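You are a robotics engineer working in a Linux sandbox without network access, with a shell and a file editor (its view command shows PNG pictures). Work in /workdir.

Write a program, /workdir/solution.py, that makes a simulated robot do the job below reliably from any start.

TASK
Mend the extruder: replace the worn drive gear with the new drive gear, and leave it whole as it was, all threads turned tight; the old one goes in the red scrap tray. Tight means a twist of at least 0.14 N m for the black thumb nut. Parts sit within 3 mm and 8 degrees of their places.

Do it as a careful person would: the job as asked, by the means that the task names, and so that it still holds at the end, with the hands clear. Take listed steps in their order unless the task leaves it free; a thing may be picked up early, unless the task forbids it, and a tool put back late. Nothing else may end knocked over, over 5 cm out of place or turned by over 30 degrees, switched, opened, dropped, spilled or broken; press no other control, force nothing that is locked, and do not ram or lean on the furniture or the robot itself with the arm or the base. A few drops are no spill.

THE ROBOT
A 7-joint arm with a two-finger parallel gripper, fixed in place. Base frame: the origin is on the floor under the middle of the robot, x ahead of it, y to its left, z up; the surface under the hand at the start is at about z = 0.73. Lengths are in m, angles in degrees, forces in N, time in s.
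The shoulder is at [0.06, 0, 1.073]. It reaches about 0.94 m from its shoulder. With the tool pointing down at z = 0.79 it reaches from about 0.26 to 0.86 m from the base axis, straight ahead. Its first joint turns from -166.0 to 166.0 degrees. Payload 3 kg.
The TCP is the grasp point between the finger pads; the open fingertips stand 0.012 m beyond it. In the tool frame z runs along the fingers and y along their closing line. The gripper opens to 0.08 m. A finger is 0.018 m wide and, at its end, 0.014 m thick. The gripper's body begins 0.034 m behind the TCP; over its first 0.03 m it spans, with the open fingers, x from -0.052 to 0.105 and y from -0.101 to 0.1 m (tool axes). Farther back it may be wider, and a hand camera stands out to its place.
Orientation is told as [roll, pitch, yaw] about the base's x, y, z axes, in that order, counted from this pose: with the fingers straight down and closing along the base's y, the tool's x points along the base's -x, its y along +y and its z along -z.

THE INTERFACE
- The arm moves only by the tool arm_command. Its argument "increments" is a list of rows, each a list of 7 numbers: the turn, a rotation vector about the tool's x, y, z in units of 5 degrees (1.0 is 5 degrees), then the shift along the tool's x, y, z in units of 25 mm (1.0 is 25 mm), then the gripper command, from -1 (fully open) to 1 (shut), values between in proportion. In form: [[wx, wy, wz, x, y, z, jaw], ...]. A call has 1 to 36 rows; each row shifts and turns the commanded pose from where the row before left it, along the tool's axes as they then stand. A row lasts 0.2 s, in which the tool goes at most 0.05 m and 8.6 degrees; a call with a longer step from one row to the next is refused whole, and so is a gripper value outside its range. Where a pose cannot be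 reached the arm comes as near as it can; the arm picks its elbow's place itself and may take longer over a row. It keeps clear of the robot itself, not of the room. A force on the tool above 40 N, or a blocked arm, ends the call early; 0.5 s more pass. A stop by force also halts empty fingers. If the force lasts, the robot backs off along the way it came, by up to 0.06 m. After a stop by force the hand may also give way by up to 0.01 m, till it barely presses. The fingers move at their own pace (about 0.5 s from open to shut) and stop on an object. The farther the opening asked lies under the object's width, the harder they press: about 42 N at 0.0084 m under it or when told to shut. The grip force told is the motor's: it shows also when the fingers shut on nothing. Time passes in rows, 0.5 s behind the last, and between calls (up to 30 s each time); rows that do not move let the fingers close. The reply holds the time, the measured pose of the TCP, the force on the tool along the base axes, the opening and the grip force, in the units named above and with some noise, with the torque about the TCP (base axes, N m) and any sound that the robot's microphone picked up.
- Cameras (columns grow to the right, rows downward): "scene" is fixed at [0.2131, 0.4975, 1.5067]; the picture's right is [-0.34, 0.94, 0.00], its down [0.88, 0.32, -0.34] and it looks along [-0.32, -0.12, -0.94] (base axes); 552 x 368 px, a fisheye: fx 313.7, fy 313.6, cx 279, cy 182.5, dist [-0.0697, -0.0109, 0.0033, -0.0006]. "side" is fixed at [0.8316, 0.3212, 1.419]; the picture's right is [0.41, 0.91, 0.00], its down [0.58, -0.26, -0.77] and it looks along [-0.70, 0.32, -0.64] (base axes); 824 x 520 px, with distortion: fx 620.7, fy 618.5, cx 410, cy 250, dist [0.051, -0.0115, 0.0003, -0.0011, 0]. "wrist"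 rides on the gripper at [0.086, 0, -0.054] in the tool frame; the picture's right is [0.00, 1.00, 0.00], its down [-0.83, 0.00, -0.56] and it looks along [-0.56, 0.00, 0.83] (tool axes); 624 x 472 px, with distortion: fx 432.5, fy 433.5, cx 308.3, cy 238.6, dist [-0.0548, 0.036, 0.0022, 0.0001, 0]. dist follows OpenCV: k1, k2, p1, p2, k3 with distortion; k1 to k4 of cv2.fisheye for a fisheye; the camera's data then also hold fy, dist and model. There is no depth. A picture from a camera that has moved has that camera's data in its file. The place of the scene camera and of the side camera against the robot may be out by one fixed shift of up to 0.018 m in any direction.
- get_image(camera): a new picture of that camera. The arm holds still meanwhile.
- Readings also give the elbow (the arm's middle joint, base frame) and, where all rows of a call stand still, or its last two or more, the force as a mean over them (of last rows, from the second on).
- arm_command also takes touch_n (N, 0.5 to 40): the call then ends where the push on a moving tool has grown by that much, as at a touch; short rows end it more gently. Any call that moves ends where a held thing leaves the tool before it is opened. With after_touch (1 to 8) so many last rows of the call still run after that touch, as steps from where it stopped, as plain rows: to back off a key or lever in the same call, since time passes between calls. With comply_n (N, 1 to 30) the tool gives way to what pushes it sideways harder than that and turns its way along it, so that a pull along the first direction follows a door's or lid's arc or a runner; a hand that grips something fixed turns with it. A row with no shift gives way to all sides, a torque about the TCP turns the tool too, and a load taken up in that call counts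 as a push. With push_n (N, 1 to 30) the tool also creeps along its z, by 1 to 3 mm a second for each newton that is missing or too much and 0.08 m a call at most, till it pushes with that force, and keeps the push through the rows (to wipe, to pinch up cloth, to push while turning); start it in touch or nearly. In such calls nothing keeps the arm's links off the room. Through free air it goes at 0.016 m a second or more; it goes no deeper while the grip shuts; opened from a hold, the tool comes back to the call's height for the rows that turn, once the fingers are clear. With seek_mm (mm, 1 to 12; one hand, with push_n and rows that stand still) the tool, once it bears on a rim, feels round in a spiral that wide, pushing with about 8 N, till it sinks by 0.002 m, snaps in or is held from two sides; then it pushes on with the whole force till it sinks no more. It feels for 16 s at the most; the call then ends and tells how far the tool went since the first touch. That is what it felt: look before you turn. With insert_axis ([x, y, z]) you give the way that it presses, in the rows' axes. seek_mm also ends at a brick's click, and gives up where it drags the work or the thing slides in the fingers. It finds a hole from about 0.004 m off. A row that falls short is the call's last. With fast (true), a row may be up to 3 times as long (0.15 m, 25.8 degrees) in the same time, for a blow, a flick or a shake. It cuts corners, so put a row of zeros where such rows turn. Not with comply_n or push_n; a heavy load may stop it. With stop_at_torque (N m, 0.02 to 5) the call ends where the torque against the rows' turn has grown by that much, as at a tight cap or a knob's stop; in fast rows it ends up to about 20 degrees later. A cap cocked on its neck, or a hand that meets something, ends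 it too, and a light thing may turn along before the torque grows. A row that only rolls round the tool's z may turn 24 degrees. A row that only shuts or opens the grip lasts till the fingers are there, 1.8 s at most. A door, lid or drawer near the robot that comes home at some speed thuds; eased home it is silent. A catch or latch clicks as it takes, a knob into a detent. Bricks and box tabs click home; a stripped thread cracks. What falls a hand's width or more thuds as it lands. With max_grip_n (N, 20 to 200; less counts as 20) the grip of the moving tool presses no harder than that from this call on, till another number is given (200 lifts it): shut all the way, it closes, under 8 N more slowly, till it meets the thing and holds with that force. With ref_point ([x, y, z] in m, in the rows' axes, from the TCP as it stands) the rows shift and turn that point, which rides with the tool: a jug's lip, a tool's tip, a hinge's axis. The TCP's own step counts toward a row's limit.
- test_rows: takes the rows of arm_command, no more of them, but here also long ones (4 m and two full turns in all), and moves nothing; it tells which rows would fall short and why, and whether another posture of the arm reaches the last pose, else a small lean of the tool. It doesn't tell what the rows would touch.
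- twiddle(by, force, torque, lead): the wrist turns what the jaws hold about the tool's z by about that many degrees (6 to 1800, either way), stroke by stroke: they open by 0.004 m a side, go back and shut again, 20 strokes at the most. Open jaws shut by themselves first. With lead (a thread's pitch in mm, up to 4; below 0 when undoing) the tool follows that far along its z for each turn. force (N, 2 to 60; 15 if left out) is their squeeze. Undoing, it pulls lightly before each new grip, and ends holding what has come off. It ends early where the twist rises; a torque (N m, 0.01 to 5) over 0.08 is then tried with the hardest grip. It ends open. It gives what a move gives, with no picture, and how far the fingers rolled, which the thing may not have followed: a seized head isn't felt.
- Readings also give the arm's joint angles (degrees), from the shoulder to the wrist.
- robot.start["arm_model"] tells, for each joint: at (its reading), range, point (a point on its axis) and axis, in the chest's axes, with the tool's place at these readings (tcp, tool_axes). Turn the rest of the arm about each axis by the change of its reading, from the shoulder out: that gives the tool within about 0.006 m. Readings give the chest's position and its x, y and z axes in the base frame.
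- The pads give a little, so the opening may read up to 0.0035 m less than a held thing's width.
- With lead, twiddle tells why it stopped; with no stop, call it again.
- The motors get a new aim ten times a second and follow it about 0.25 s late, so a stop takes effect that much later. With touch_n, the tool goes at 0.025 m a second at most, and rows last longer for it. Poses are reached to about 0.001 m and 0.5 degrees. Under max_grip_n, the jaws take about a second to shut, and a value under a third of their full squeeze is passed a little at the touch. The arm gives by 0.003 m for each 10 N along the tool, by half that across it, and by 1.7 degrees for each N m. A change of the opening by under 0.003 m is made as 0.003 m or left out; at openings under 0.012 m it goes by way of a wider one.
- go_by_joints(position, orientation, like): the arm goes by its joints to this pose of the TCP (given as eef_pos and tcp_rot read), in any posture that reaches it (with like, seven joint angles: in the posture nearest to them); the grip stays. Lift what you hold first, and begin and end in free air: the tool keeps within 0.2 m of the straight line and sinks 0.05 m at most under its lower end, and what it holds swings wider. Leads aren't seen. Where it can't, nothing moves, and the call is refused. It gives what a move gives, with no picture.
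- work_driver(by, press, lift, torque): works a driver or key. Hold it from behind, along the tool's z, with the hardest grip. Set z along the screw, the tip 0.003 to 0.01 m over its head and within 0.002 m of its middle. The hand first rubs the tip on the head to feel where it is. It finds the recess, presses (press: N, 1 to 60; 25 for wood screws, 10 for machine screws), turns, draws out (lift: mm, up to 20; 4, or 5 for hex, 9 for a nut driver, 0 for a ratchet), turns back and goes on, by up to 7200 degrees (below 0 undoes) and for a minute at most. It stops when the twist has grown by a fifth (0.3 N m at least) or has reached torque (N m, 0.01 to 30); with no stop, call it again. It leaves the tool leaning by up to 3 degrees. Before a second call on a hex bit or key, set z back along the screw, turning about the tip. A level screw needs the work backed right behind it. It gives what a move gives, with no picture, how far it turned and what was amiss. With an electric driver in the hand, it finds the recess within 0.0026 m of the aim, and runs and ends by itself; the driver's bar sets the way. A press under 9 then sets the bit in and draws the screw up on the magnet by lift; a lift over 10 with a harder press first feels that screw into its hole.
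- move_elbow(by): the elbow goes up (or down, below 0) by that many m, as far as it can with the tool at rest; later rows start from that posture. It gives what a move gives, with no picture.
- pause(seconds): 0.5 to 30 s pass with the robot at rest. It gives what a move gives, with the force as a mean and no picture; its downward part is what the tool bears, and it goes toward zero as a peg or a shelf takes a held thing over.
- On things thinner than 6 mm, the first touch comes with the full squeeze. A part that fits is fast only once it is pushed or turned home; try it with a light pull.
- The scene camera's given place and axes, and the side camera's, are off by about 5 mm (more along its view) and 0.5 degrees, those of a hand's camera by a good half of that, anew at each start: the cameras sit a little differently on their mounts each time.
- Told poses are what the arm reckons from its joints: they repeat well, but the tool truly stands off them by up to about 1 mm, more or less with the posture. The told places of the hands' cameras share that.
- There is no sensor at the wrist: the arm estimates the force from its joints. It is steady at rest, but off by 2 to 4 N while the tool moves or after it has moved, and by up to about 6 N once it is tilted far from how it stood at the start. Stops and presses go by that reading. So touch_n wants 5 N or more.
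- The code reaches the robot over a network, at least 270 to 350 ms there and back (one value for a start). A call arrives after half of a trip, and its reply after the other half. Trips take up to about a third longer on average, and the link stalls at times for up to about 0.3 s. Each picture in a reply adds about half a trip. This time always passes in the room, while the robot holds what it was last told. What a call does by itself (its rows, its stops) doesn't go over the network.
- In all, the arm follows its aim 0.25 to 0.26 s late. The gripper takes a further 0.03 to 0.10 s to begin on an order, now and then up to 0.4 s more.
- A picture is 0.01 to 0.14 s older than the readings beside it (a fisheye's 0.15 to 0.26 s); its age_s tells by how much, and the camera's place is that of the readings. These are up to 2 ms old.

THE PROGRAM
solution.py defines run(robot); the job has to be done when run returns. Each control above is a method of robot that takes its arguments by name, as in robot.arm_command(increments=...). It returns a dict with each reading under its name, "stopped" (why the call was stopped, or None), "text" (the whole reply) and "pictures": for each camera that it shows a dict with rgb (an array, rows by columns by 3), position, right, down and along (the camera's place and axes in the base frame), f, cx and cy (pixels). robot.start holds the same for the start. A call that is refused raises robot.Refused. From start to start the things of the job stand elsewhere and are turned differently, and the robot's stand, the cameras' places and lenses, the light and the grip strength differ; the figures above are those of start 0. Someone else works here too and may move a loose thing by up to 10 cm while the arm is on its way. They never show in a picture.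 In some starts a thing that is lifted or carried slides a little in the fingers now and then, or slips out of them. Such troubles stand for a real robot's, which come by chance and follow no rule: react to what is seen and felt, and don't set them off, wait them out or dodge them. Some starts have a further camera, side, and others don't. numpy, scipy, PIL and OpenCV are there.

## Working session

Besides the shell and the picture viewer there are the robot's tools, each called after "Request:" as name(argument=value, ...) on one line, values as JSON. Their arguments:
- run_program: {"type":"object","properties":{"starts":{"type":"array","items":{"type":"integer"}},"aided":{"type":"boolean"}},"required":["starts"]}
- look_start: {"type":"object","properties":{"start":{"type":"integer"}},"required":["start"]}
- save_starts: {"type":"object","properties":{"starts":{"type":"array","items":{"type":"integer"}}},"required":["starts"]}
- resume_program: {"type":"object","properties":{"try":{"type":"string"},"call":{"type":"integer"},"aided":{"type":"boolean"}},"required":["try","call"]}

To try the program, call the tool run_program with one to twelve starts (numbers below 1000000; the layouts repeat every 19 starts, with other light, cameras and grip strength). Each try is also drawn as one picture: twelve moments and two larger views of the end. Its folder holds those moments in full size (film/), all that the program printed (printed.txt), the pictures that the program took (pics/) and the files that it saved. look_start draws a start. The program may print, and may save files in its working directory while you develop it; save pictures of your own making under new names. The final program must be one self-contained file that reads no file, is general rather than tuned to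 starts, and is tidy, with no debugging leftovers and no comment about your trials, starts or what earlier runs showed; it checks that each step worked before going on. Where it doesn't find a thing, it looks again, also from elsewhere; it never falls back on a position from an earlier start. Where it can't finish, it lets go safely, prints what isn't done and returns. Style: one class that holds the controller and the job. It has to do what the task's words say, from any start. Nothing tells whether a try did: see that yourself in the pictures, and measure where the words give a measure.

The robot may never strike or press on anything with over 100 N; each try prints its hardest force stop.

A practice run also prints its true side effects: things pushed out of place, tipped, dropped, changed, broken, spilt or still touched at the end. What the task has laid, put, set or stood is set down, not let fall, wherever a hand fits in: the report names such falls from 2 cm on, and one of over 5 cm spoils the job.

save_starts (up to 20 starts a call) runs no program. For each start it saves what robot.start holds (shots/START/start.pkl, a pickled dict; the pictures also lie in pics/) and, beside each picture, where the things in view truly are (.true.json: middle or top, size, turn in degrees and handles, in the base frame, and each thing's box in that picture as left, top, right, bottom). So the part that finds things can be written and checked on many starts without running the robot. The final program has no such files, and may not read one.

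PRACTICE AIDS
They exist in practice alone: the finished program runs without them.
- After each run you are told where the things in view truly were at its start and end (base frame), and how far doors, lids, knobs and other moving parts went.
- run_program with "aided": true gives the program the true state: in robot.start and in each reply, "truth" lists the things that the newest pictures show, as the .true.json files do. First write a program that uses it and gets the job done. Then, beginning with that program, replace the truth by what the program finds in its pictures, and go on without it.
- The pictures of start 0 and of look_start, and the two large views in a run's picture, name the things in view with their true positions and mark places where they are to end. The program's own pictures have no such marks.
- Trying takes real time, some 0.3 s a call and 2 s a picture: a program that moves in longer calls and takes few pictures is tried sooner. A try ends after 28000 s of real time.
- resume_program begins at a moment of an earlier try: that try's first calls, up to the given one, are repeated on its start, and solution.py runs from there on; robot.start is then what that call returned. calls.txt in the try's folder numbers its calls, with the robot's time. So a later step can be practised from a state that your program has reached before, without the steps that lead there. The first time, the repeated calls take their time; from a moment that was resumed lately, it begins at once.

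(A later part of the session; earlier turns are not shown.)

View /workdir/dev/a.png

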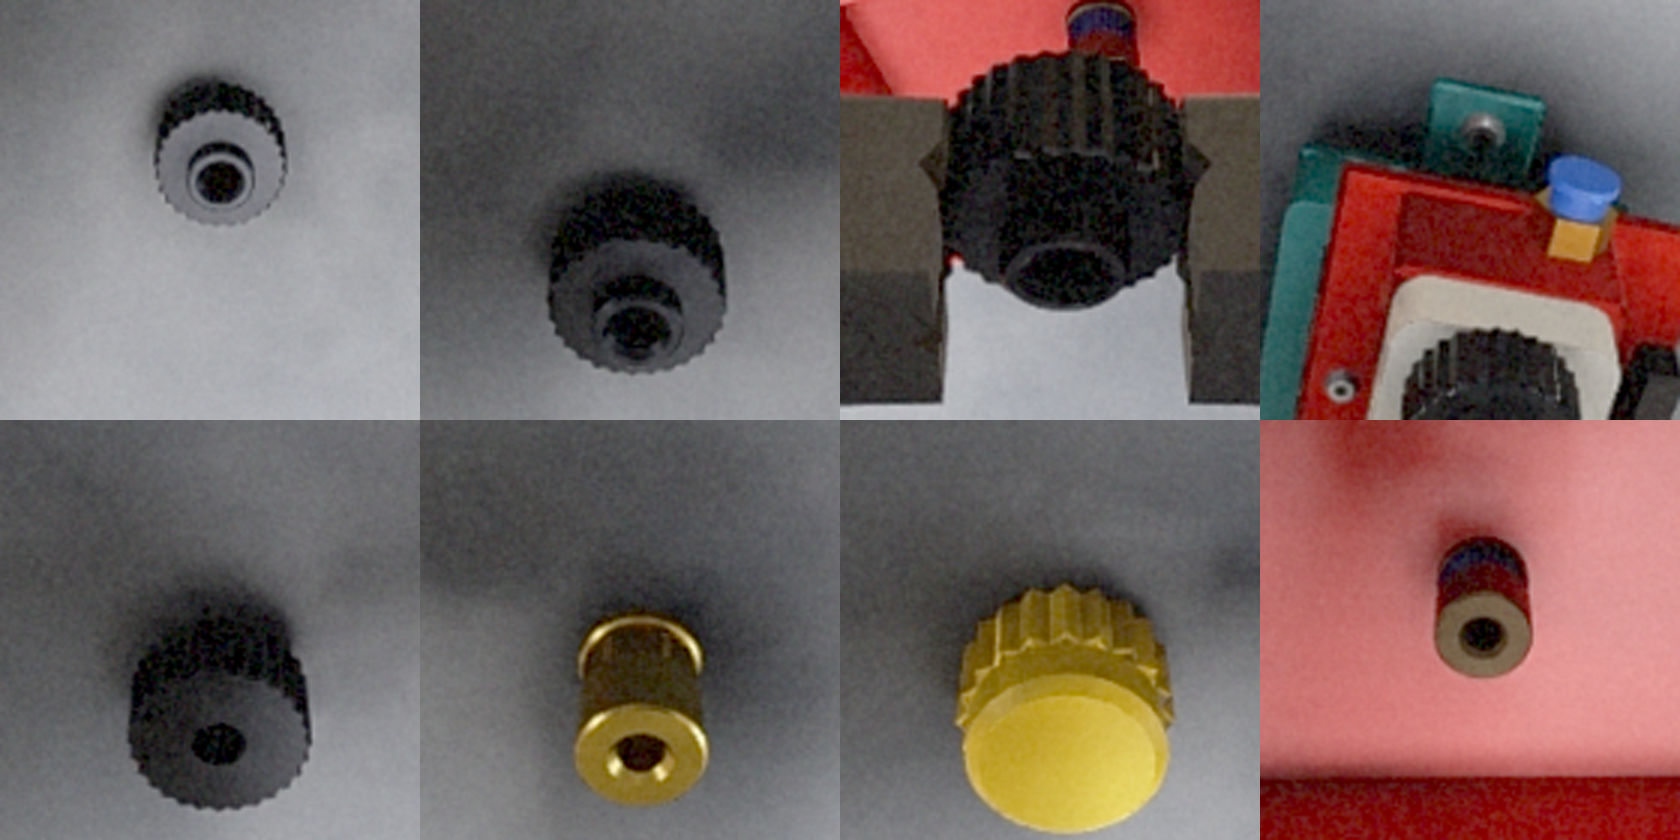

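```bash
cd /workdir && ls && ls dev && cat dev/aid1.py
```

```text
dev
pics
runs
shots
solution.py
src
start0
a.png
aid1.py
b.png
base.py
c.png
data.py
e1.py
e2.py
e3.py
e4.py
e5.py
e6.py
e7.py
e8.py
e9.py
geo0.py
mont.py
show.py
t1.py
truth.py
vis.py
import pickle
import numpy as np
from scipy.spatial.transform import Rotation as Rot

DOWN = np.diag([-1., 1., -1.])
SHOULDER = np.array([0.06, 0.0])
UP = np.array([0., 0., 1.])
TABLE = 0.73
def tool_rot(yaw, pitch=0.):
    return Rot.from_euler('yz', [pitch, yaw], degrees=True).as_matrix() @ DOWN
def wrap(a): return (a + 180.) % 360. - 180.
def azimuth(p): return np.degrees(np.arctan2(p[1] - SHOULDER[1], p[0] - SHOULDER[0]))
def rz(a): return Rot.from_euler('z', a, degrees=True).as_matrix()

# width, height, TCP above bottom, opening
KIND = dict(knob=(0.024, 0.017, 0.014, 0.044), nut=(0.020, 0.014, 0.014, 0.036), cover=(0.026, 0.009, 0.0133, 0.042),
            worn=(0.014, 0.019, 0.0175, 0.024), new=(0.014, 0.019, 0.0175, 0.028))
NAME = dict(knob='feed knob', nut='black thumb nut', cover='extruder cover', worn='worn drive gear', new='new drive gear', tray='red scrap tray')
def hand_boxes(w):
    h = w / 2
    return np.array([[-.0105, .0105, -h - .016, h + .016, -.008, .012], [-.0105, .0105, -h - .027, h + .027, -.034, -.008],
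                     [-.024, .024, -.103, .103, -.045, -.034], [-.032, .032, -.103, .103, -.25, -.045],
                     [-.053, -.02, -.035, .035, -.25, -.044], [.02, .062, -.016, .016, -.25, -.076],
                     [.062, .077, -.016, .016, -.25, -.069], [.077, .113, -.016, .016, -.25, -.048]])
def column(x0, x1, y0, y1, top, d=0.004):
    g = np.stack(np.meshgrid(np.linspace(x0, x1, int((x1 - x0) / d) + 2), np.linspace(y0, y1, int((y1 - y0) / d) + 2), [top, top / 2]), -1)
    return g.reshape(-1, 3)

class Lost(Exception): pass

class Job:
    def __init__(s, robot):
        s.robot = robot; s.last = robot.start; s.jaw = -1.; s.aim = (s.p, s.R); s.truth = {}; s.shots = []; s.held = None
        s.note()
    @property
    def p(s): return np.array(s.last['eef_pos'], float)
    @property
    def R(s): return Rot.from_euler('xyz', s.last['tcp_rot'], degrees=True).as_matrix() @ DOWN
    @property
    def yaw(s):
        y = s.R[:, 1]; rough = azimuth(s.p) - s.last['joint angles'][6]
        return rough + wrap(np.degrees(np.arctan2(-y[0], y[1])) - rough)
    @property
    def pitch(s): return np.degrees(np.arcsin(s.R[2, 0]))
    def log(s, *a):
        l = s.last
        print('%6.1f' % l['time'], *a, '|', l['eef_pos'], l['tcp_rot'], 'F', l['ft_force'], 'w', l['gripper_width'], l['grip_force'], 'j7', l['joint angles'][6], (l['stopped'] or '').replace('the commanded pose is now the measured one','')[:(250 if 'limit' in (l['stopped'] or '') else 70)])
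    def note(s):
        heard = [x for x in s.last['text'].split('\n') if 'heard' in x or 'reach' in x]
        if heard: print('      ', s.last['time'], heard)
        for o in s.last.get('truth', []):
            c = np.array(o.get('centre', o.get('top'))); kind = [k for k, n in NAME.items() if n == o['name']]
            if not kind: continue
            kind = kind[0]
            if kind == 'tray' and 'top' not in o: continue
            if kind == 'nut':
                both = [q for q in s.last['truth'] if q['name'] == o['name']]
                if 'nut1' not in s.truth:
                    if len(both) < 2: continue
                    s.truth['nut0'], s.truth['nut1'] = [dict(q, c=np.array(q['centre'])) for q in both]
                d = lambda q, k: np.linalg.norm(np.array(q['centre']) - s.truth[k]['c'])
                if len(both) == 2:
                    other = both[0] if both[1] is o else both[1]
                    kind = 'nut0' if d(o, 'nut0') + d(other, 'nut1') <= d(o, 'nut1') + d(other, 'nut0') else 'nut1'
                else:
                    kind = min(('nut0', 'nut1'), key=lambda k: d(o, k))
                    if s.held in ('nut0', 'nut1') and np.linalg.norm(c - s.p) < 0.02: kind = s.held
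            old = s.truth.get(kind)
            if old is not None and kind != s.held and np.linalg.norm(old['c'] - c) > 0.004:
                print('   !! MOVED', s.last['time'], kind, old['c'], '->', c, o.get('yaw'), o.get('tilt'), 'hand', s.p)
            s.truth[kind] = dict(o, c=c)
    def inhand(s, tag):
        o = s.truth[s.held]
        print('       inhand', tag, s.held, np.round(s.R.T @ (o['c'] - s.p) * 1000, 1), 'tilt', o.get('tilt'), 'w', s.last['gripper_width'])
    def send(s, rows, **k):
        rows = [[float(x) for x in r] for r in rows]
        while rows:
            s.last = s.robot.arm_command(increments=rows[:36], **k); rows = rows[36:]; s.note()
            if s.last['stopped']: break
        if s.last['stopped'] and 'touch_n' not in k: s.log('STOP')
        return bool(s.last['stopped'])
    def move(s, p, yaw=None, pitch=0., step=0.04, **k):
        p = np.array(p, float); y0, t0 = s.yaw, s.pitch; yaw = y0 if yaw is None else yaw
        p0, R0 = s.aim
        n = max(1, int(np.ceil(max(np.linalg.norm(p - p0) / step, np.hypot(yaw - y0, pitch - t0) / 7.5))))
        rows = []; Ri = R0
        for i in range(1, n + 1):
            Rn = tool_rot(y0 + (yaw - y0) * i / n, t0 + (pitch - t0) * i / n)
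            rows.append([*Rot.from_matrix(Ri.T @ Rn).as_rotvec(degrees=True) / 5, *Ri.T @ (p - p0) / n / 0.025, s.jaw]); Ri = Rn
        stopped = s.send(rows, **k)
        if stopped or np.linalg.norm(s.p - p) > 0.004: s.aim = (s.p, s.R)
        else: s.aim = ((p + s.p) / 2, Ri @ Rot.from_rotvec(Rot.from_matrix(Ri.T @ s.R).as_rotvec() / 2).as_matrix())
        return stopped
    def settle(s, p, yaw, pitch=0., **k):
        for _ in range(3):
            s.move(p, yaw, pitch, **k)
            if np.linalg.norm(s.p - p) < 0.0005: break
    def spin(s, yaw):
        d = s.yaw - yaw
        if abs(d) > 30 and abs(s.pitch) < 2:
            n = int(np.ceil(abs(d) / 23))
            s.send([[0, 0, d / n / 5, 0, 0, 0, s.jaw]] * n)
            s.aim = (s.aim[0], s.aim[1] @ rz(d))
    def jaws(s, w):
        s.jaw = float(np.clip(1 - w / 0.04, -1, 1)); s.send([[0, 0, 0, 0, 0, 0, s.jaw]])
    def look(s, tag):
        r = s.robot.get_image(camera='wrist')
        s.last = dict(s.last, **{k: v for k, v in r.items() if k not in ('stopped',)}); s.note()
        pic = r['pictures']['wrist']
        pickle.dump(dict(tag=tag, pic=pic, p=s.p, R=s.R, width=s.last['gripper_width'], truth=r.get('truth'), held=s.held), open('v%03d_%s.pkl' % (len(s.shots), tag), 'wb'))
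        s.shots.append(tag)
    def at(s, x, y, z): return s.origin + rz(s.heading) @ np.array([x, y, z])
    def near(s, yaw, p):
        mid = azimuth(p) + 45
        return mid + wrap(yaw - mid)
    def obstacles(s, skip=None, tray=True):
        top = 0.095 if s.on['knob'] or s.on['nut0'] or s.on['nut1'] else 0.087
        e = [column(-.048, .048, -.027, .028, .047), column(-.028, .028, .009, .027, .061), column(.03, .058, -.013, .014, .067), column(-.058, -.03, -.013, .014, .067)]
        if s.on['cover']: e.append(column(-.048, .048, -.013, .013, .076))
        for x, k in ((-.039, 'nut0'), (0, 'knob'), (.039, 'nut1')):
            r = 0.012 if s.on[k] else 0.003
            e.append(column(x - r, x + r, -r, r, top))
        e += [np.array([[x, 0.10 + z * 0.7, z] for x in np.arange(-.3, .3, .01) for z in np.arange(0, .27, .01)])]
        out = [np.vstack(e) @ rz(s.heading).T + s.origin]
        for k, o in s.truth.items():
            if k == skip or k == s.held or s.on.get(k): continue
            if k == 'tray':
                q = np.vstack([column(-.05, .05, .036, .04, .024), column(-.05, .05, -.04, -.036, .024), column(.046, .05, -.04, .04, .024), column(-.05, -.046, -.04, .04, .024)])
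            else:
                a, b, h = o['size']; q = column(-a / 2, a / 2, -b / 2, b / 2, h)
            out.append(q @ rz(o['yaw']).T + [o['c'][0], o['c'][1], TABLE])
        return np.vstack(out)
    def clearance(s, pts, p, R, w):
        q = (pts[np.linalg.norm(pts[:, :2] - p[:2], axis=1) < 0.2] - p) @ R
        if not len(q): return 1.
        b = hand_boxes(w)
        d = np.maximum(b[None, :, 0::2] - q[:, None], q[:, None] - b[None, :, 1::2])
        return (np.linalg.norm(np.maximum(d, 0), axis=2) + np.minimum(d.max(2), 0)).min()
    def reach(s, p, R):
        j = p - 0.207 * R[:, 2] - [0.06, 0, 1.073]; h = j @ R[:, 2]
        return 0.7194 - np.hypot(h, np.linalg.norm(j - h * R[:, 2]) - 0.088)
    def plan(s, pts, p, w, yaws, like, pitches=(0,)):
        best = (-9, -1, like, 0)
        for t in pitches:
          for y in yaws:
            y = s.near(y, p)
            if abs(y - azimuth(p) - 45) > 145 or s.reach(p, tool_rot(y, t)) < 0.006: continue
            c = s.clearance(pts, p, tool_rot(y, t), w)
            v = min(c, 0.008) - abs(y - like) * 1e-5 - abs(t) * 3e-4
            if v > best[0]: best = (v, c, y, t)
        return best
    def travel(s, p, yaw, pitch=0):
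        if s.p[2] < p[2] - 0.002: s.move([s.p[0], s.p[1], p[2]], pitch=s.pitch, step=0.025)
        s.spin(yaw)
        s.move(p, yaw, pitch)
        s.check()
    def check(s):
        if s.held and s.last['gripper_width'] < 0.008:
            s.log('DROPPED', s.held); k = s.held; s.held = None; s.on[k] = False
            s.jaws(0.06); s.move(s.at(0, -0.1, 0.25), s.near(s.heading + 90, s.origin)); s.look('dropped_' + k); print(s.truth[k])
            raise Lost(k)
    def kind(s, k): return KIND['nut' if 'nut' in k else k]
    def park(s, k):
        p, yaw = s.spot(k); s.put(p, yaw, s.kind(k)[3])
    def spot(s, k):
        w, h, g, op = s.kind(k); pts = s.obstacles()
        low = pts[pts[:, 2] < TABLE + 0.05]
        for d, x, y in sorted((np.hypot(x, y), x, y) for x in np.arange(-.2, .21, .02) for y in np.arange(-.2, -.07, .02)):
            p = s.at(x, y, g)
            if np.hypot(*(low[:, :2] - p[:2]).T).min() < (0.075 if k == 'cover' else 0.05): continue
            _, c, yaw, _ = s.plan(pts, p, op, s.heading + np.arange(0, 360, 15), s.heading + (180 if k == 'cover' else 90))
            if c > 0.012: break
        s.log('park', k, round(x, 2), round(y, 2), round(c, 3), yaw - s.heading)
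        return p, yaw
    def put(s, p, yaw, op, t=0):
        k = s.held
        s.travel([p[0], p[1], TABLE + 0.125], yaw, t); s.look('carry_' + k); s.inhand('over')
        s.move(p + UP * 0.012, yaw, t, step=0.025); s.check(); s.inhand('low')
        s.move(p - UP * 0.004, yaw, t, step=0.0015, touch_n=6); s.check()
        s.log('put', k, 'dz', round(s.p[2] - p[2], 4))
        s.jaws(op); s.held = None
        s.move([p[0], p[1], TABLE + 0.125], yaw, t, step=0.025); s.look('left_' + k)
        print('       ', s.truth[k]['centre'], s.truth[k]['tilt'])
    def grasp(s, k, p, yaw, op, t=0):
        s.settle(p + UP * 0.024, yaw, t, step=0.025)
        if s.move(p, yaw, t, step=0.005, touch_n=8): s.log('BLOCKED')
        s.jaws(0); s.held = k; s.log('grasp', k); s.inhand('grasp')
    def take(s, k, x, z, turn):
        w, h, g, op = s.kind(k); p = s.at(x, 0, z + g); yaw = s.near(s.heading + turn, p)
        s.jaws(op); s.travel(s.at(x, 0, 0.135), yaw); s.look('before_' + k)
        s.grasp(k, p, yaw, op)
        s.move(s.at(x, 0, 0.087 + g + 0.004), yaw, step=0.003 if k == 'knob' else 0.006)
        s.log('lifted', k); s.on[k] = False; s.check(); s.look('held_' + k); s.inhand('lift')
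    def fetch(s, k, like):
        w, h, g, op = s.kind(k)
        for _ in range(4):
            o = s.truth[k]; p = np.array([*o['c'][:2], TABLE + g])
            yaws = o['yaw'] + np.array([0, 180]) if k == 'cover' else s.heading + np.arange(0, 360, 10)
            _, c, yaw, t = s.plan(s.obstacles(k), p, op, yaws, s.near(s.heading + like, p), (0, 10, -10, 20, -20))
            s.log('fetch', k, round(c, 4), yaw - s.heading, t, o['centre'], o['tilt'])
            s.jaws(op); s.travel([p[0], p[1], TABLE + 0.125], yaw, t); s.look('find_' + k)
            if np.linalg.norm(s.truth[k]['c'] - o['c']) > 0.002: continue
            if 8 < o['tilt'] < 172 or o['c'][2] > TABLE + 0.016: raise RuntimeError('lying')
            s.move(p + UP * 0.05, yaw, t, step=0.025); s.look('near_' + k)
            if np.linalg.norm(s.truth[k]['c'] - o['c']) > 0.002: continue
            s.grasp(k, p, yaw, op, t)
            if s.last['gripper_width'] > 0.008: break
            s.held = None
        s.move(p + UP * 0.03, yaw, t, step=0.01); s.check(); s.inhand('lift')
        s.move([p[0], p[1], TABLE + 0.125], yaw, t, step=0.025); s.check(); s.inhand('up')
        if t:
            s.put(s.spot(k)[0], s.near(s.heading + 90, s.origin), op, t); s.fetch(k, like)
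    def insert(s, k, x, z, yaw, push):
        w, h, g, op = s.kind(k)
        s.travel(s.at(x, 0, 0.125), yaw); s.look('above_' + k); s.inhand('above')
        off = s.truth[k]['c'] - s.p
        seat = s.at(x, 0, z + h / 2) - off
        s.settle(s.at(x, 0, 0.087 + 0.004 + h / 2) - off, yaw, step=0.01); s.check(); s.inhand('close')
        s.move(seat - UP * 0.002, yaw, step=0.002, touch_n=6); s.log('touch', k, round(s.p[2] - seat[2], 4))
        if s.p[2] > seat[2] + 0.0015 or push > 10:
            s.send([[0, 0, 0, 0, 0, 0, 1]] * 3, push_n=push, seek_mm=4); s.aim = (s.p, s.R)
            s.log('seek', k, round(s.p[2] - seat[2], 4)); pass
        s.inhand('in')
    def stroke(s, turn, rise):
        roll = [[0, 0, np.sign(turn) * 24 / 5, 0, 0, 0, 1]] * 10
        return roll
    def unscrew(s, k, x):
        w, h, g, op = s.kind(k); p = s.at(x, 0, 0.076 + g); y0 = azimuth(p) - 70
        s.jaws(0.031); s.travel(s.at(x, 0, 0.135), y0); s.look('before_' + k)
        s.grasp(k, p, y0, op); op = 1 - 0.031 / 0.04
        for i in range(14):
            s.send([[0, 0, 0, 0, 0, 0, 1]] + [[0, 0, -4.8, 0, 0, 0, 1]] * 10); s.aim = (s.aim[0], s.aim[1] @ rz(-240))
            p[2] += 0.0008 * 240 / 360
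            if i in (0, 8): s.log('undo', i, s.truth[k]['c'], s.truth[k]['yaw'])
            if i >= 7:
                z0 = s.p[2]; s.send([[0, 0, 0, 0, 0, -0.04, 1]] * 4)
                s.log('pull', round(s.p[2] - z0, 4))
                if s.p[2] - z0 > 0.0028: s.aim = (s.p, s.R); break
                s.send([[0, 0, 0, 0, 0, 0.08, 1]] * 2)
            s.send([[0, 0, 0, 0, 0, 0, op]] + [[0, 0, 4.8, 0, 0, 0, op]] * 10); s.aim = (s.aim[0], s.aim[1] @ rz(240))
            s.jaw = op; s.move(p, y0); s.jaw = 1
        s.move(s.at(x, 0, 0.087 + g + 0.004), step=0.004)
        s.log('lifted', k); s.on[k] = False; s.check(); s.look('held_' + k); s.inhand('lift')
    def screw(s, k, x):
        w, h, g, op = s.kind(k); p = s.at(x, 0, 0.081 + g); y0 = azimuth(p) + 170; op = 1 - 0.031 / 0.04
        s.insert(k, x, 0.081, y0, 6)
        for i in range(11):
            s.send([[0, 0, 0, 0, 0, 0, 1]] + [[0, 0, 4.8, 0, 0, 0, 1]] * 10, **(dict(max_grip_n=45) if i == 7 else {})); s.aim = (s.aim[0], s.aim[1] @ rz(240))
            p[2] = max(p[2] - 0.0008 * 240 / 360, TABLE + 0.0762 + g)
            if i in (0, 8, 9, 10): s.log('screw', i, s.truth[k]['c'], s.truth[k]['yaw'], s.last['wrist_torque'])
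            if i == 0:
                z0 = s.p[2]; s.send([[0, 0, 0, 0, 0, -0.04, 1]] * 4)
                s.log('pull', round(s.p[2] - z0, 4))
                s.send([[0, 0, 0, 0, 0, 0.08, 1]] * 2)
            if i == 10: break
            s.send([[0, 0, 0, 0, 0, 0, op]] + [[0, 0, -4.8, 0, 0, 0, op]] * 10); s.aim = (s.aim[0], s.aim[1] @ rz(-240))
            s.jaw = op; s.move(p, y0); s.jaw = 1
        s.leave(k, 0.031); s.send([[0, 0, 0, 0, 0, 0, s.jaw]], max_grip_n=200)
    def leave(s, k, op):
        s.jaws(op); s.held = None; s.on[k] = True
        s.move([s.p[0], s.p[1], TABLE + 0.135], step=0.01); s.look('after_' + k); print('       ', s.truth[k]['centre'], s.truth[k]['tilt'])
    def run(s):
        s.on = dict(knob=True, nut0=True, nut1=True, cover=True, worn=True, new=False)
        a0 = azimuth(s.p)
        for da in (0, -32, 32, -64, 64):
            a = np.radians(a0 + da)
            s.move([0.06 + 0.45 * np.cos(a), 0.45 * np.sin(a), 1.10], a0 + da); s.look('scan')
            if 'knob' in s.truth and abs(wrap(azimuth(s.truth['knob']['c']) - a0 - da)) < 24: break
        c = s.truth['cover']; s.heading = c['yaw']
        s.origin = np.array([*np.mean([s.truth[k]['c'][:2] for k in ('cover', 'knob', 'nut0', 'nut1')], 0), TABLE])
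        if (s.truth['nut0']['c'] - s.origin) @ rz(s.heading)[:, 0] > 0: s.truth['nut0'], s.truth['nut1'] = s.truth['nut1'], s.truth['nut0']
        y = lambda t: s.near(s.heading + t, s.origin)
        s.move(s.at(0, -0.17, 0.32), y(90)); s.look('over')
        s.move(s.at(0, -0.03, 0.22), y(90)); s.look('over')
        for t, z in ((90, 0.14), (20, 0.15), (170, 0.15), (250, 0.16)):
            s.spin(y(t)); s.move(s.at(0, 0, z), y(t)); s.look('cal')
        s.spin(y(180)); s.jaws(0); s.move(s.at(0, 0, 0.115), y(180)); s.move(s.at(0, 0, 0.10), y(180), step=0.002, touch_n=6); s.log('knob top')
        s.move(s.at(0, 0, 0.125), y(180))
        def strip(k, f):
            try: f(); s.park(k)
            except Lost: pass
        strip('knob', lambda: s.take('knob', 0, 0.078, 180))
        strip('nut0', lambda: s.unscrew('nut0', -0.039))
        strip('nut1', lambda: s.unscrew('nut1', 0.039))
        strip('cover', lambda: s.take('cover', 0, 0.067, 180))
        for i in range(3):
            try:
                if i == 0: s.take('worn', 0, 0.047, 90)
                else: s.fetch('worn', 90)
                for _ in range(3):
                    t = s.truth['tray']; pts = s.obstacles(); best = None
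                    for dx, dy in ((0, 0), (.02, 0), (-.02, 0), (0, .012), (0, -.012), (.02, .012), (-.02, .012), (.02, -.012), (-.02, -.012)):
                        p = np.array([*t['c'][:2], TABLE + 0.004 + 0.0175]) + rz(t['yaw']) @ [dx, dy, 0]
                        b = s.plan(pts, p, 0.024, s.heading + np.arange(0, 360, 15), y(90), (0, 10, -10, 18, -18))
                        if best is None or b[0] > best[0] + 0.0005: best = (*b, p)
                        if best[0] > 0.007: break
                    s.log('tray', np.round(best[:4], 4), best[4])
                    s.travel([best[4][0], best[4][1], TABLE + 0.14], best[2], best[3]); s.look('tray')
                    if np.linalg.norm(s.truth['tray']['c'] - t['c']) < 0.003: break
                s.put(best[4], best[2], 0.024, best[3]); break
            except Lost: pass
        def build(k, like, f):
            for _ in range(3):
                try: s.fetch(k, like); f(); return
                except Lost: pass
        build('new', 90, lambda: (s.insert('new', 0, 0.047, y(90), 6), s.leave('new', 0.024)))
        build('cover', 180, lambda: (s.insert('cover', 0, 0.067, y(180), 6), s.leave('cover', 0.042)))
        build('nut0', 90, lambda: s.screw('nut0', -0.039))
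        build('nut1', 90, lambda: s.screw('nut1', 0.039))
        build('knob', 90, lambda: (s.insert('knob', 0, 0.078, y(180), 28), s.leave('knob', 0.044)))
        s.move(s.at(0, -0.05, 0.22), y(90)); s.look('end')

def run(robot):
    try: Job(robot).run()
    except Exception:
        import traceback; print(traceback.format_exc())
```

```bash
cd /workdir && cat dev/vis.py && cat dev/t1.py && cat dev/data.py && cat dev/show.py && cat dev/mont.py
```

```text
import cv2
import numpy as np
from scipy.spatial.transform import Rotation as Rot

def rz(a): return Rot.from_euler('z', a, degrees=True).as_matrix()

def prism(corners, z0, z1):
    """A convex upright solid (mm in, m out); one without height is a mere line on a face."""
    v = np.array(corners, float) / 1000
    side = np.roll(v, -1, 0) - v
    length = np.linalg.norm(side, axis=1)
    normal = np.c_[side[:, 1], -side[:, 0]] / length[:, None]
    planes = np.vstack([np.c_[normal, 0 * length, (normal * v).sum(1)], [0, 0, 1, z1 / 1000], [0, 0, -1, -z0 / 1000]])
    return dict(v=v, side=side, length=length, planes=planes, z=(z0 / 1000, z1 / 1000),
                sharp=(normal * np.roll(normal, 1, 0)).sum(1) < 0.6)

def block(x0, x1, y0, y1, z0, z1, r=0):
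    if not r:
        return prism([(x0, y0), (x1, y0), (x1, y1), (x0, y1)], z0, z1)
    hubs = [(x1 - r, y1 - r), (x0 + r, y1 - r), (x0 + r, y0 + r), (x1 - r, y0 + r)]
    return prism([(x + r * np.cos(a), y + r * np.sin(a)) for i, (x, y) in enumerate(hubs)
                  for a in np.radians(90 * i + np.arange(0, 91, 30))], z0, z1)

def disc(r, z0, z1, x=0, y=0):
    a = np.linspace(0, 2 * np.pi, 24 if r > 4 else 12, endpoint=False)
    return prism(np.c_[x + r * np.cos(a), y + r * np.sin(a)], z0, z1)

def outline(shape, eye, spacing):
    """Points and directions of the edges that face an eye, in the shape's frame."""
    pts, dirs, own = [], [], []
    for k, s in enumerate(shape):
        front = s['planes'][:, :3] @ eye > s['planes'][:, 3]
        sides = front[:-2]
        ends = np.r_[0, np.cumsum(s['length'])]
        n = max(8, int(ends[-1] / spacing))
        at = (np.arange(n) + 0.5) * ends[-1] / n
        i = np.searchsorted(ends, at) - 1
        along = s['side'][i] / s['length'][i, None]
        rim = s['v'][i] + along * (at - ends[i])[:, None]
        z0, z1 = s['z']
        for z, face in ((z1, front[-2] or z0 == z1), (z0, front[-1]))[:1 + (z1 > z0)]:
            keep = sides[i] | face
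            pts.append(np.c_[rim[keep], np.full(keep.sum(), z)]); dirs.append(np.c_[along[keep], np.zeros(keep.sum())]); own += [k] * keep.sum()
        before = np.roll(sides, 1)
        n = int(round((z1 - z0) / spacing))
        for v in s['v'][(sides != before) | (sides & s['sharp'])] if n else ():
            pts.append(np.c_[np.tile(v, (n, 1)), z0 + (np.arange(n) + 0.5) * (z1 - z0) / n]); dirs.append(np.tile([0., 0., 1.], (n, 1))); own += [k] * n
    return np.vstack(pts), np.vstack(dirs), np.array(own)

def hidden(points, eye, shape, R, t, grow=-0.0002):
    """Which points a shape at (R, t) hides from an eye."""
    p, e = (points - t) @ R, (eye - t) @ R
    out = np.zeros(len(p), bool)
    for s in shape:
        if s['z'][1] == s['z'][0]:
            continue
        gap = s['planes'][:, 3] + grow - p @ s['planes'][:, :3].T
        rate = (e - p) @ s['planes'][:, :3].T
        cut = gap / np.where(np.abs(rate) < 1e-9, 1e-9, rate)
        out |= np.where(rate < -1e-9, cut, 0).max(1).clip(0) < np.where(rate >= -1e-9, cut, 1).min(1).clip(None, 1)
    return out

class View:
    def __init__(s, pic, fix=np.zeros(6)):
        s.K = np.array([[pic['f'], 0, pic['cx']], [0, pic['fy'], pic['cy']], [0, 0, 1]])
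        s.rgb = cv2.undistort(np.ascontiguousarray(pic['rgb']), s.K, np.array(pic['dist'], float))
        s.told = np.array([pic['right'], pic['down'], pic['along']], float).T, np.array(pic['position'], float)
        soft = cv2.GaussianBlur(s.rgb.astype(np.float32), (0, 0), 0.9)
        tone = np.log(soft + 30)
        gx, gy = (cv2.Sobel(tone, cv2.CV_32F, dx, 1 - dx, scale=1 / 8) for dx in (1, 0))
        s.tensor = np.dstack([(gx * gx).mean(2), (gx * gy).mean(2), (gy * gy).mean(2)])
        s.soft = soft
        s.rows = 345
        s.place(fix)
    def place(s, fix):
        s.R, s.eye = s.told[0] @ Rot.from_rotvec(fix[3:]).as_matrix(), s.told[1] + s.told[0] @ fix[:3]
    def project(s, P):
        q = (P - s.eye) @ s.R
        return q[..., :2] / np.maximum(q[..., 2:], 0.01) * [s.K[0, 0], s.K[1, 1]] + s.K[:2, 2]
    def ground(s, uv, z):
        d = np.c_[(np.atleast_2d(uv) - s.K[:2, 2]) / [s.K[0, 0], s.K[1, 1]], np.ones(len(np.atleast_2d(uv)))] @ s.R.T
        return s.eye + d * (z - s.eye[2]) / np.minimum(d[:, 2:], -0.05)
    def inside(s, uv, margin=4):
        return (uv[..., 0] > margin) & (uv[..., 0] < s.rgb.shape[1] - 1 - margin) & (uv[..., 1] > margin) & (uv[..., 1] < s.rows - margin)
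    def read(s, image, uv):
        flat = uv.reshape(-1, uv.shape[-2], 2).astype(np.float32)
        return cv2.remap(image, flat, None, cv2.INTER_LINEAR, borderMode=cv2.BORDER_REPLICATE).reshape(*uv.shape[:-1], *image.shape[2:])
    def edge(s, uv, n):
        """Strength of the edges that run across the normals n at the pixels uv."""
        J = s.read(s.tensor, uv)
        across = J[..., 0] * n[..., 0] ** 2 + 2 * J[..., 1] * n[..., 0] * n[..., 1] + J[..., 2] * n[..., 1] ** 2
        return np.sqrt(np.maximum(across, 0)) - 0.7 * np.sqrt(np.maximum(J[..., 0] + J[..., 2] - across, 0))
    def edges(s, shape, R, t, others=(), px=5):
        """The visible edges of a shape: points in its frame, their pixels and normals."""
        P, D, own = outline(shape, (s.eye - t) @ R, px * np.linalg.norm(s.eye - t) / s.K[0, 0])
        W = P @ R.T + t
        uv = s.project(W)
        d = s.project(W + D @ R.T * 0.001) - uv
        keep = s.inside(uv) & ~hidden(W, s.eye, shape, R, t)
        for other in others:
            keep &= ~hidden(W, s.eye, *other, grow=0.0005)
        n = np.c_[d[:, 1], -d[:, 0]] / np.maximum(np.linalg.norm(d, axis=1), 1e-9)[:, None]
        return P[keep], uv[keep], n[keep], own[keep]
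    def nearest_edges(s, uv, n, reach):
        """For each pixel: how far along its normal the likeliest edge lies, and how clear that is."""
        steps = np.arange(-reach - 0.5, reach + 0.6, 0.5)
        g = s.edge(uv[:, None] + n[:, None] * steps[:, None], n[:, None])
        a, b, c = g[:, :-2], g[:, 1:-1], g[:, 2:]
        worth = np.where((b >= a) & (b > c), b / (np.abs(b) + 0.03), 0) * np.exp(-0.5 * (steps[1:-1] / reach) ** 2)
        i, k = np.arange(len(uv)), worth.argmax(1)
        a, b, c = a[i, k], b[i, k], c[i, k]
        off = steps[1 + k] + 0.25 * np.clip((a - c) / np.minimum(a - 2 * b + c, -1e-9), -1, 1)
        return off, np.where(worth[i, k] > 0, np.clip((b - 0.008) / 0.03, 0, 1), 0)
import sys; sys.path.insert(0,'/workdir/dev')
from data import *
# name: kind, bounding box, corner radius, states in which it is there
SPEC=dict(
 base=['b',[-27,27,-27,27,0,20],0], lug=['b',[-38,38,-7,7,0,3],0], motor=['b',[-21,21,-21,21,20,43],0],
 plate=['b',[-48,48,-20,28,43,47],0], blockL=['b',[-48,-30,-12,14,47,67],0], blockR=['b',[30,48,-12,14,47,67],0],
 lever=['b',[-28,28,21.5,27,47,60],0], idler=['c',[-6,6,9,21,47,57],0],
 studL=['c',[-41.5,-36.5,-2.5,2.5,67,87],0], studR=['c',[36.5,41.5,-2.5,2.5,67,87],0], shaft=['c',[-2.5,2.5,-2.5,2.5,47,87],0],
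 cover=['b',[-48,48,-13,13,67,76],5], nutL=['c',[-49,-29,-10,10,80,90],0], nutR=['c',[29,49,-10,10,80,90],0],
 knob=['c',[-12,12,-12,12,78,89],0], cap=['c',[-11.3,11.3,-11.3,11.3,89,94.5],0])
def build(names,box):
    out=[]
    for n in names:
        k,_,r=SPEC[n]; b=box[n]
        out.append(block(*b,r) if k=='b' else disc((b[1]-b[0]+b[3]-b[2])/4,b[4],b[5],(b[0]+b[1])/2,(b[2]+b[3])/2))
    return out
ALL=list(SPEC); BARE=ALL[:11]
box={n:np.array(SPEC[n][1],float) for n in SPEC}
def refine(views,names,x,reaches,free_z=False):
    sig=np.array([.02,.02,1e-5,10,.003,.003,.003,.006,.006,.006]); x0=x.copy(); x0[4:]=0
    for reach in reaches:
        A=[];B=[];Wt=[]
        for v,nm in zip(views,names):
            v.place(x[4:]); P,uv,n,own=v.edges(build(nm,box),rz(x[3]),x[:3])
            off,w=v.nearest_edges(uv,n,reach); J=[]
            for k in range(10):
                y=x.copy(); y[k]+=sig[k]*1e-3; v.place(y[4:]); J.append(((v.project(P@rz(y[3]).T+y[:3])-uv)*n).sum(1)*1e3)
            A.append(np.array(J).T);B.append(off);Wt.append(w)
        A,B,Wt=np.vstack(A),np.hstack(B),np.hstack(Wt); d=np.zeros(10)
        for it in range(6):
            r=B-A@d; w=Wt/(1+(r/max(0.7,reach/(2+it)))**2)**2*0.1
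            d=np.linalg.solve(A.T@(A*w[:,None])+np.eye(10),A.T@(B*w)-(x-x0)/sig)
        x=x+d*sig
    for v in views: v.place(x[4:])
    return x,np.mean(Wt*(np.abs(B)<1.5))
if __name__=='__main__':
  ims=[]
  for run in runs()[2:4]:
    o,yaw=ext_truth(run); fs=shots(run,'cal','over')[1:]; vs=[View(load(f)['pic']) for f in fs]
    x,sc=refine(vs,[ALL]*len(vs),np.r_[o,yaw,np.zeros(6)],(10,8,6,4,3,2,2))
    print(run[-8:],np.round((x[:3]-o)*1000,1),round(x[3]-yaw,2),np.round(x[4:7]*1000,1),np.round(np.degrees(x[7:]),2),sc)
    for v,nm in [(vs[1],ALL),(vs[2],ALL),(View(load(shots(run,'above_new')[0])['pic'],x[4:]),BARE)]:
        ims.append(draw(v,[(v.edges(build(nm,box),rz(x[3]),x[:3])[1],(0,255,0))],2,(150,40,320,330)))
  mont(ims,3)
import pickle,glob,numpy as np,cv2,os
from vis import *
def load(f):
    d=pickle.load(open(f,'rb')); d['f']=f; return d
def runs(pat='01[34]_*'): return sorted(glob.glob('/workdir/runs/'+pat))
def shots(run,*tags): return [f for f in sorted(glob.glob(run+'/v*.pkl')) if any(t in os.path.basename(f)[5:] for t in tags)]
def things(d,name): return [o for o in d['truth'] if o['name']==name and 'centre' in o]
def ext_truth(run):
    for f in shots(run,'over','scan'):
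        d=load(f); c=things(d,'extruder cover'); n=things(d,'black thumb nut')
        if c and len(n)==2: return np.array([*np.mean([o['centre'][:2] for o in c+n],0),0.73]),c[0]['yaw']
def draw(v,uvs,sc=2,crop=None,gamma=0.8):
    m=(cv2.resize((v.rgb[...,::-1]/255.)**gamma,None,fx=sc,fy=sc,interpolation=cv2.INTER_CUBIC).clip(0,1)*255).astype(np.uint8).copy()
    for uv,col in uvs:
        for p in uv: cv2.circle(m,(int((p[0]+.5)*sc*16-8),int((p[1]+.5)*sc*16-8)),16,col,-1,cv2.LINE_AA,4)
    if crop is not None:
        x,y,w,h=[int(k*sc) for k in crop]; m=np.pad(m,((600,600),(600,600),(0,0)))[y+600:y+600+h,x+600:x+600+w]
    return m
def mont(ims,cols,out='/workdir/dev/a.png'):
    h=max(m.shape[0] for m in ims); w=max(m.shape[1] for m in ims)
    W=np.zeros((h*((len(ims)+cols-1)//cols),w*cols,3),np.uint8)
    for i,m in enumerate(ims): W[i//cols*h:i//cols*h+m.shape[0],i%cols*w:i%cols*w+m.shape[1]]=m
    cv2.imwrite(out,W)
import sys,pickle,cv2,numpy as np
out=sys.argv[1]; cols=int(sys.argv[2]); sc=float(sys.argv[3])
ims=[]
for f in sys.argv[4:]:
    d=pickle.load(open(f,'rb')); m=d['pic']['rgb'][...,::-1].copy()
    m=cv2.resize(m,None,fx=sc,fy=sc,interpolation=cv2.INTER_CUBIC if sc>1 else cv2.INTER_AREA)
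    cv2.putText(m,'/'.join(f.split('/')[-2:])[4:-4],(4,14),0,0.45,(0,255,0),1); ims.append(m)
h=max(m.shape[0] for m in ims); w=max(m.shape[1] for m in ims)
W=np.zeros((h*((len(ims)+cols-1)//cols),w*cols,3),np.uint8)
for i,m in enumerate(ims): W[i//cols*h:i//cols*h+m.shape[0],i%cols*w:i%cols*w+m.shape[1]]=m
cv2.imwrite(out,W)
import sys,cv2,numpy as np
out=sys.argv[1]; cols=int(sys.argv[2]); sc=float(sys.argv[3])
ims=[]
for f in sys.argv[4:]:
    m=cv2.imread(f); m=cv2.resize(m,None,fx=sc,fy=sc,interpolation=cv2.INTER_CUBIC if sc>1 else cv2.INTER_AREA)
    cv2.putText(m,'/'.join(f.split('/')[-2:]),(4,14),0,0.45,(0,255,0),1); ims.append(m)
h=max(m.shape[0] for m in ims); w=max(m.shape[1] for m in ims)
W=np.zeros((h*((len(ims)+cols-1)//cols),w*cols,3),np.uint8)
for i,m in enumerate(ims): W[i//cols*h:i//cols*h+m.shape[0],i%cols*w:i%cols*w+m.shape[1]]=m
cv2.imwrite(out,W)
```

```bash
cd /workdir && ls -la . src pics | head -50; ls runs/014_start21
```

```text
.:
total 52
drwxr-xr-x  8 agent agent  4096 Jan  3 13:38 .
drwxr-xr-x 22 root  root   4096 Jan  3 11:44 ..
drwxr-xr-x  2 agent agent  4096 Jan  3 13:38 dev
drwxr-xr-x  2 agent agent  4096 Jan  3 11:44 pics
drwxr-xr-x 27 agent agent  4096 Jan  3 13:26 runs
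drwxr-xr-x 21 agent agent  4096 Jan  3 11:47 shots
-rw-r--r--  1 agent agent 18856 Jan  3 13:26 solution.py
drwxr-xr-x  2 agent agent  4096 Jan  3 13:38 src
drwxr-xr-x  3 agent agent  4096 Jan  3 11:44 start0

pics:
total 8
drwxr-xr-x 2 agent agent 4096 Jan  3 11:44 .
drwxr-xr-x 8 agent agent 4096 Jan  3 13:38 ..

src:
total 8
drwxr-xr-x 2 agent agent 4096 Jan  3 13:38 .
drwxr-xr-x 8 agent agent 4096 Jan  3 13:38 ..
calls.txt
film
film.png
pics
printed.txt
solution.py
v000_scan.pkl
v001_scan.pkl
v002_over.pkl
v003_over.pkl
v004_cal.pkl
v005_cal.pkl
v006_cal.pkl
v007_cal.pkl
v008_before_knob.pkl
v009_held_knob.pkl
v010_carry_knob.pkl
v011_left_knob.pkl
v012_before_nut0.pkl
v013_held_nut0.pkl
v014_carry_nut0.pkl
v015_left_nut0.pkl
v016_before_nut1.pkl
v017_held_nut1.pkl
v018_carry_nut1.pkl
v019_left_nut1.pkl
v020_before_cover.pkl
v021_held_cover.pkl
v022_carry_cover.pkl
v023_left_cover.pkl
v024_before_worn.pkl
v025_held_worn.pkl
v026_tray.pkl
v027_carry_worn.pkl
v028_left_worn.pkl
v029_find_new.pkl
v030_near_new.pkl
v031_carry_new.pkl
v032_left_new.pkl
v033_find_new.pkl
v034_near_new.pkl
v035_above_new.pkl
v036_after_new.pkl
v037_find_cover.pkl
v038_near_cover.pkl
v039_above_cover.pkl
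v040_after_cover.pkl
v041_find_nut0.pkl
v042_near_nut0.pkl
v043_above_nut0.pkl
v044_after_nut0.pkl
v045_find_nut1.pkl
v046_near_nut1.pkl
v047_above_nut1.pkl
v048_after_nut1.pkl
v049_find_knob.pkl
v050_near_knob.pkl
v051_above_knob.pkl
v052_after_knob.pkl
v053_end.pkl
```

```bash
cd /workdir && python dev/show.py dev/a.png 3 0.8 runs/014_start21/v00[0-8]*.pkl
```

```text
(no output)
```

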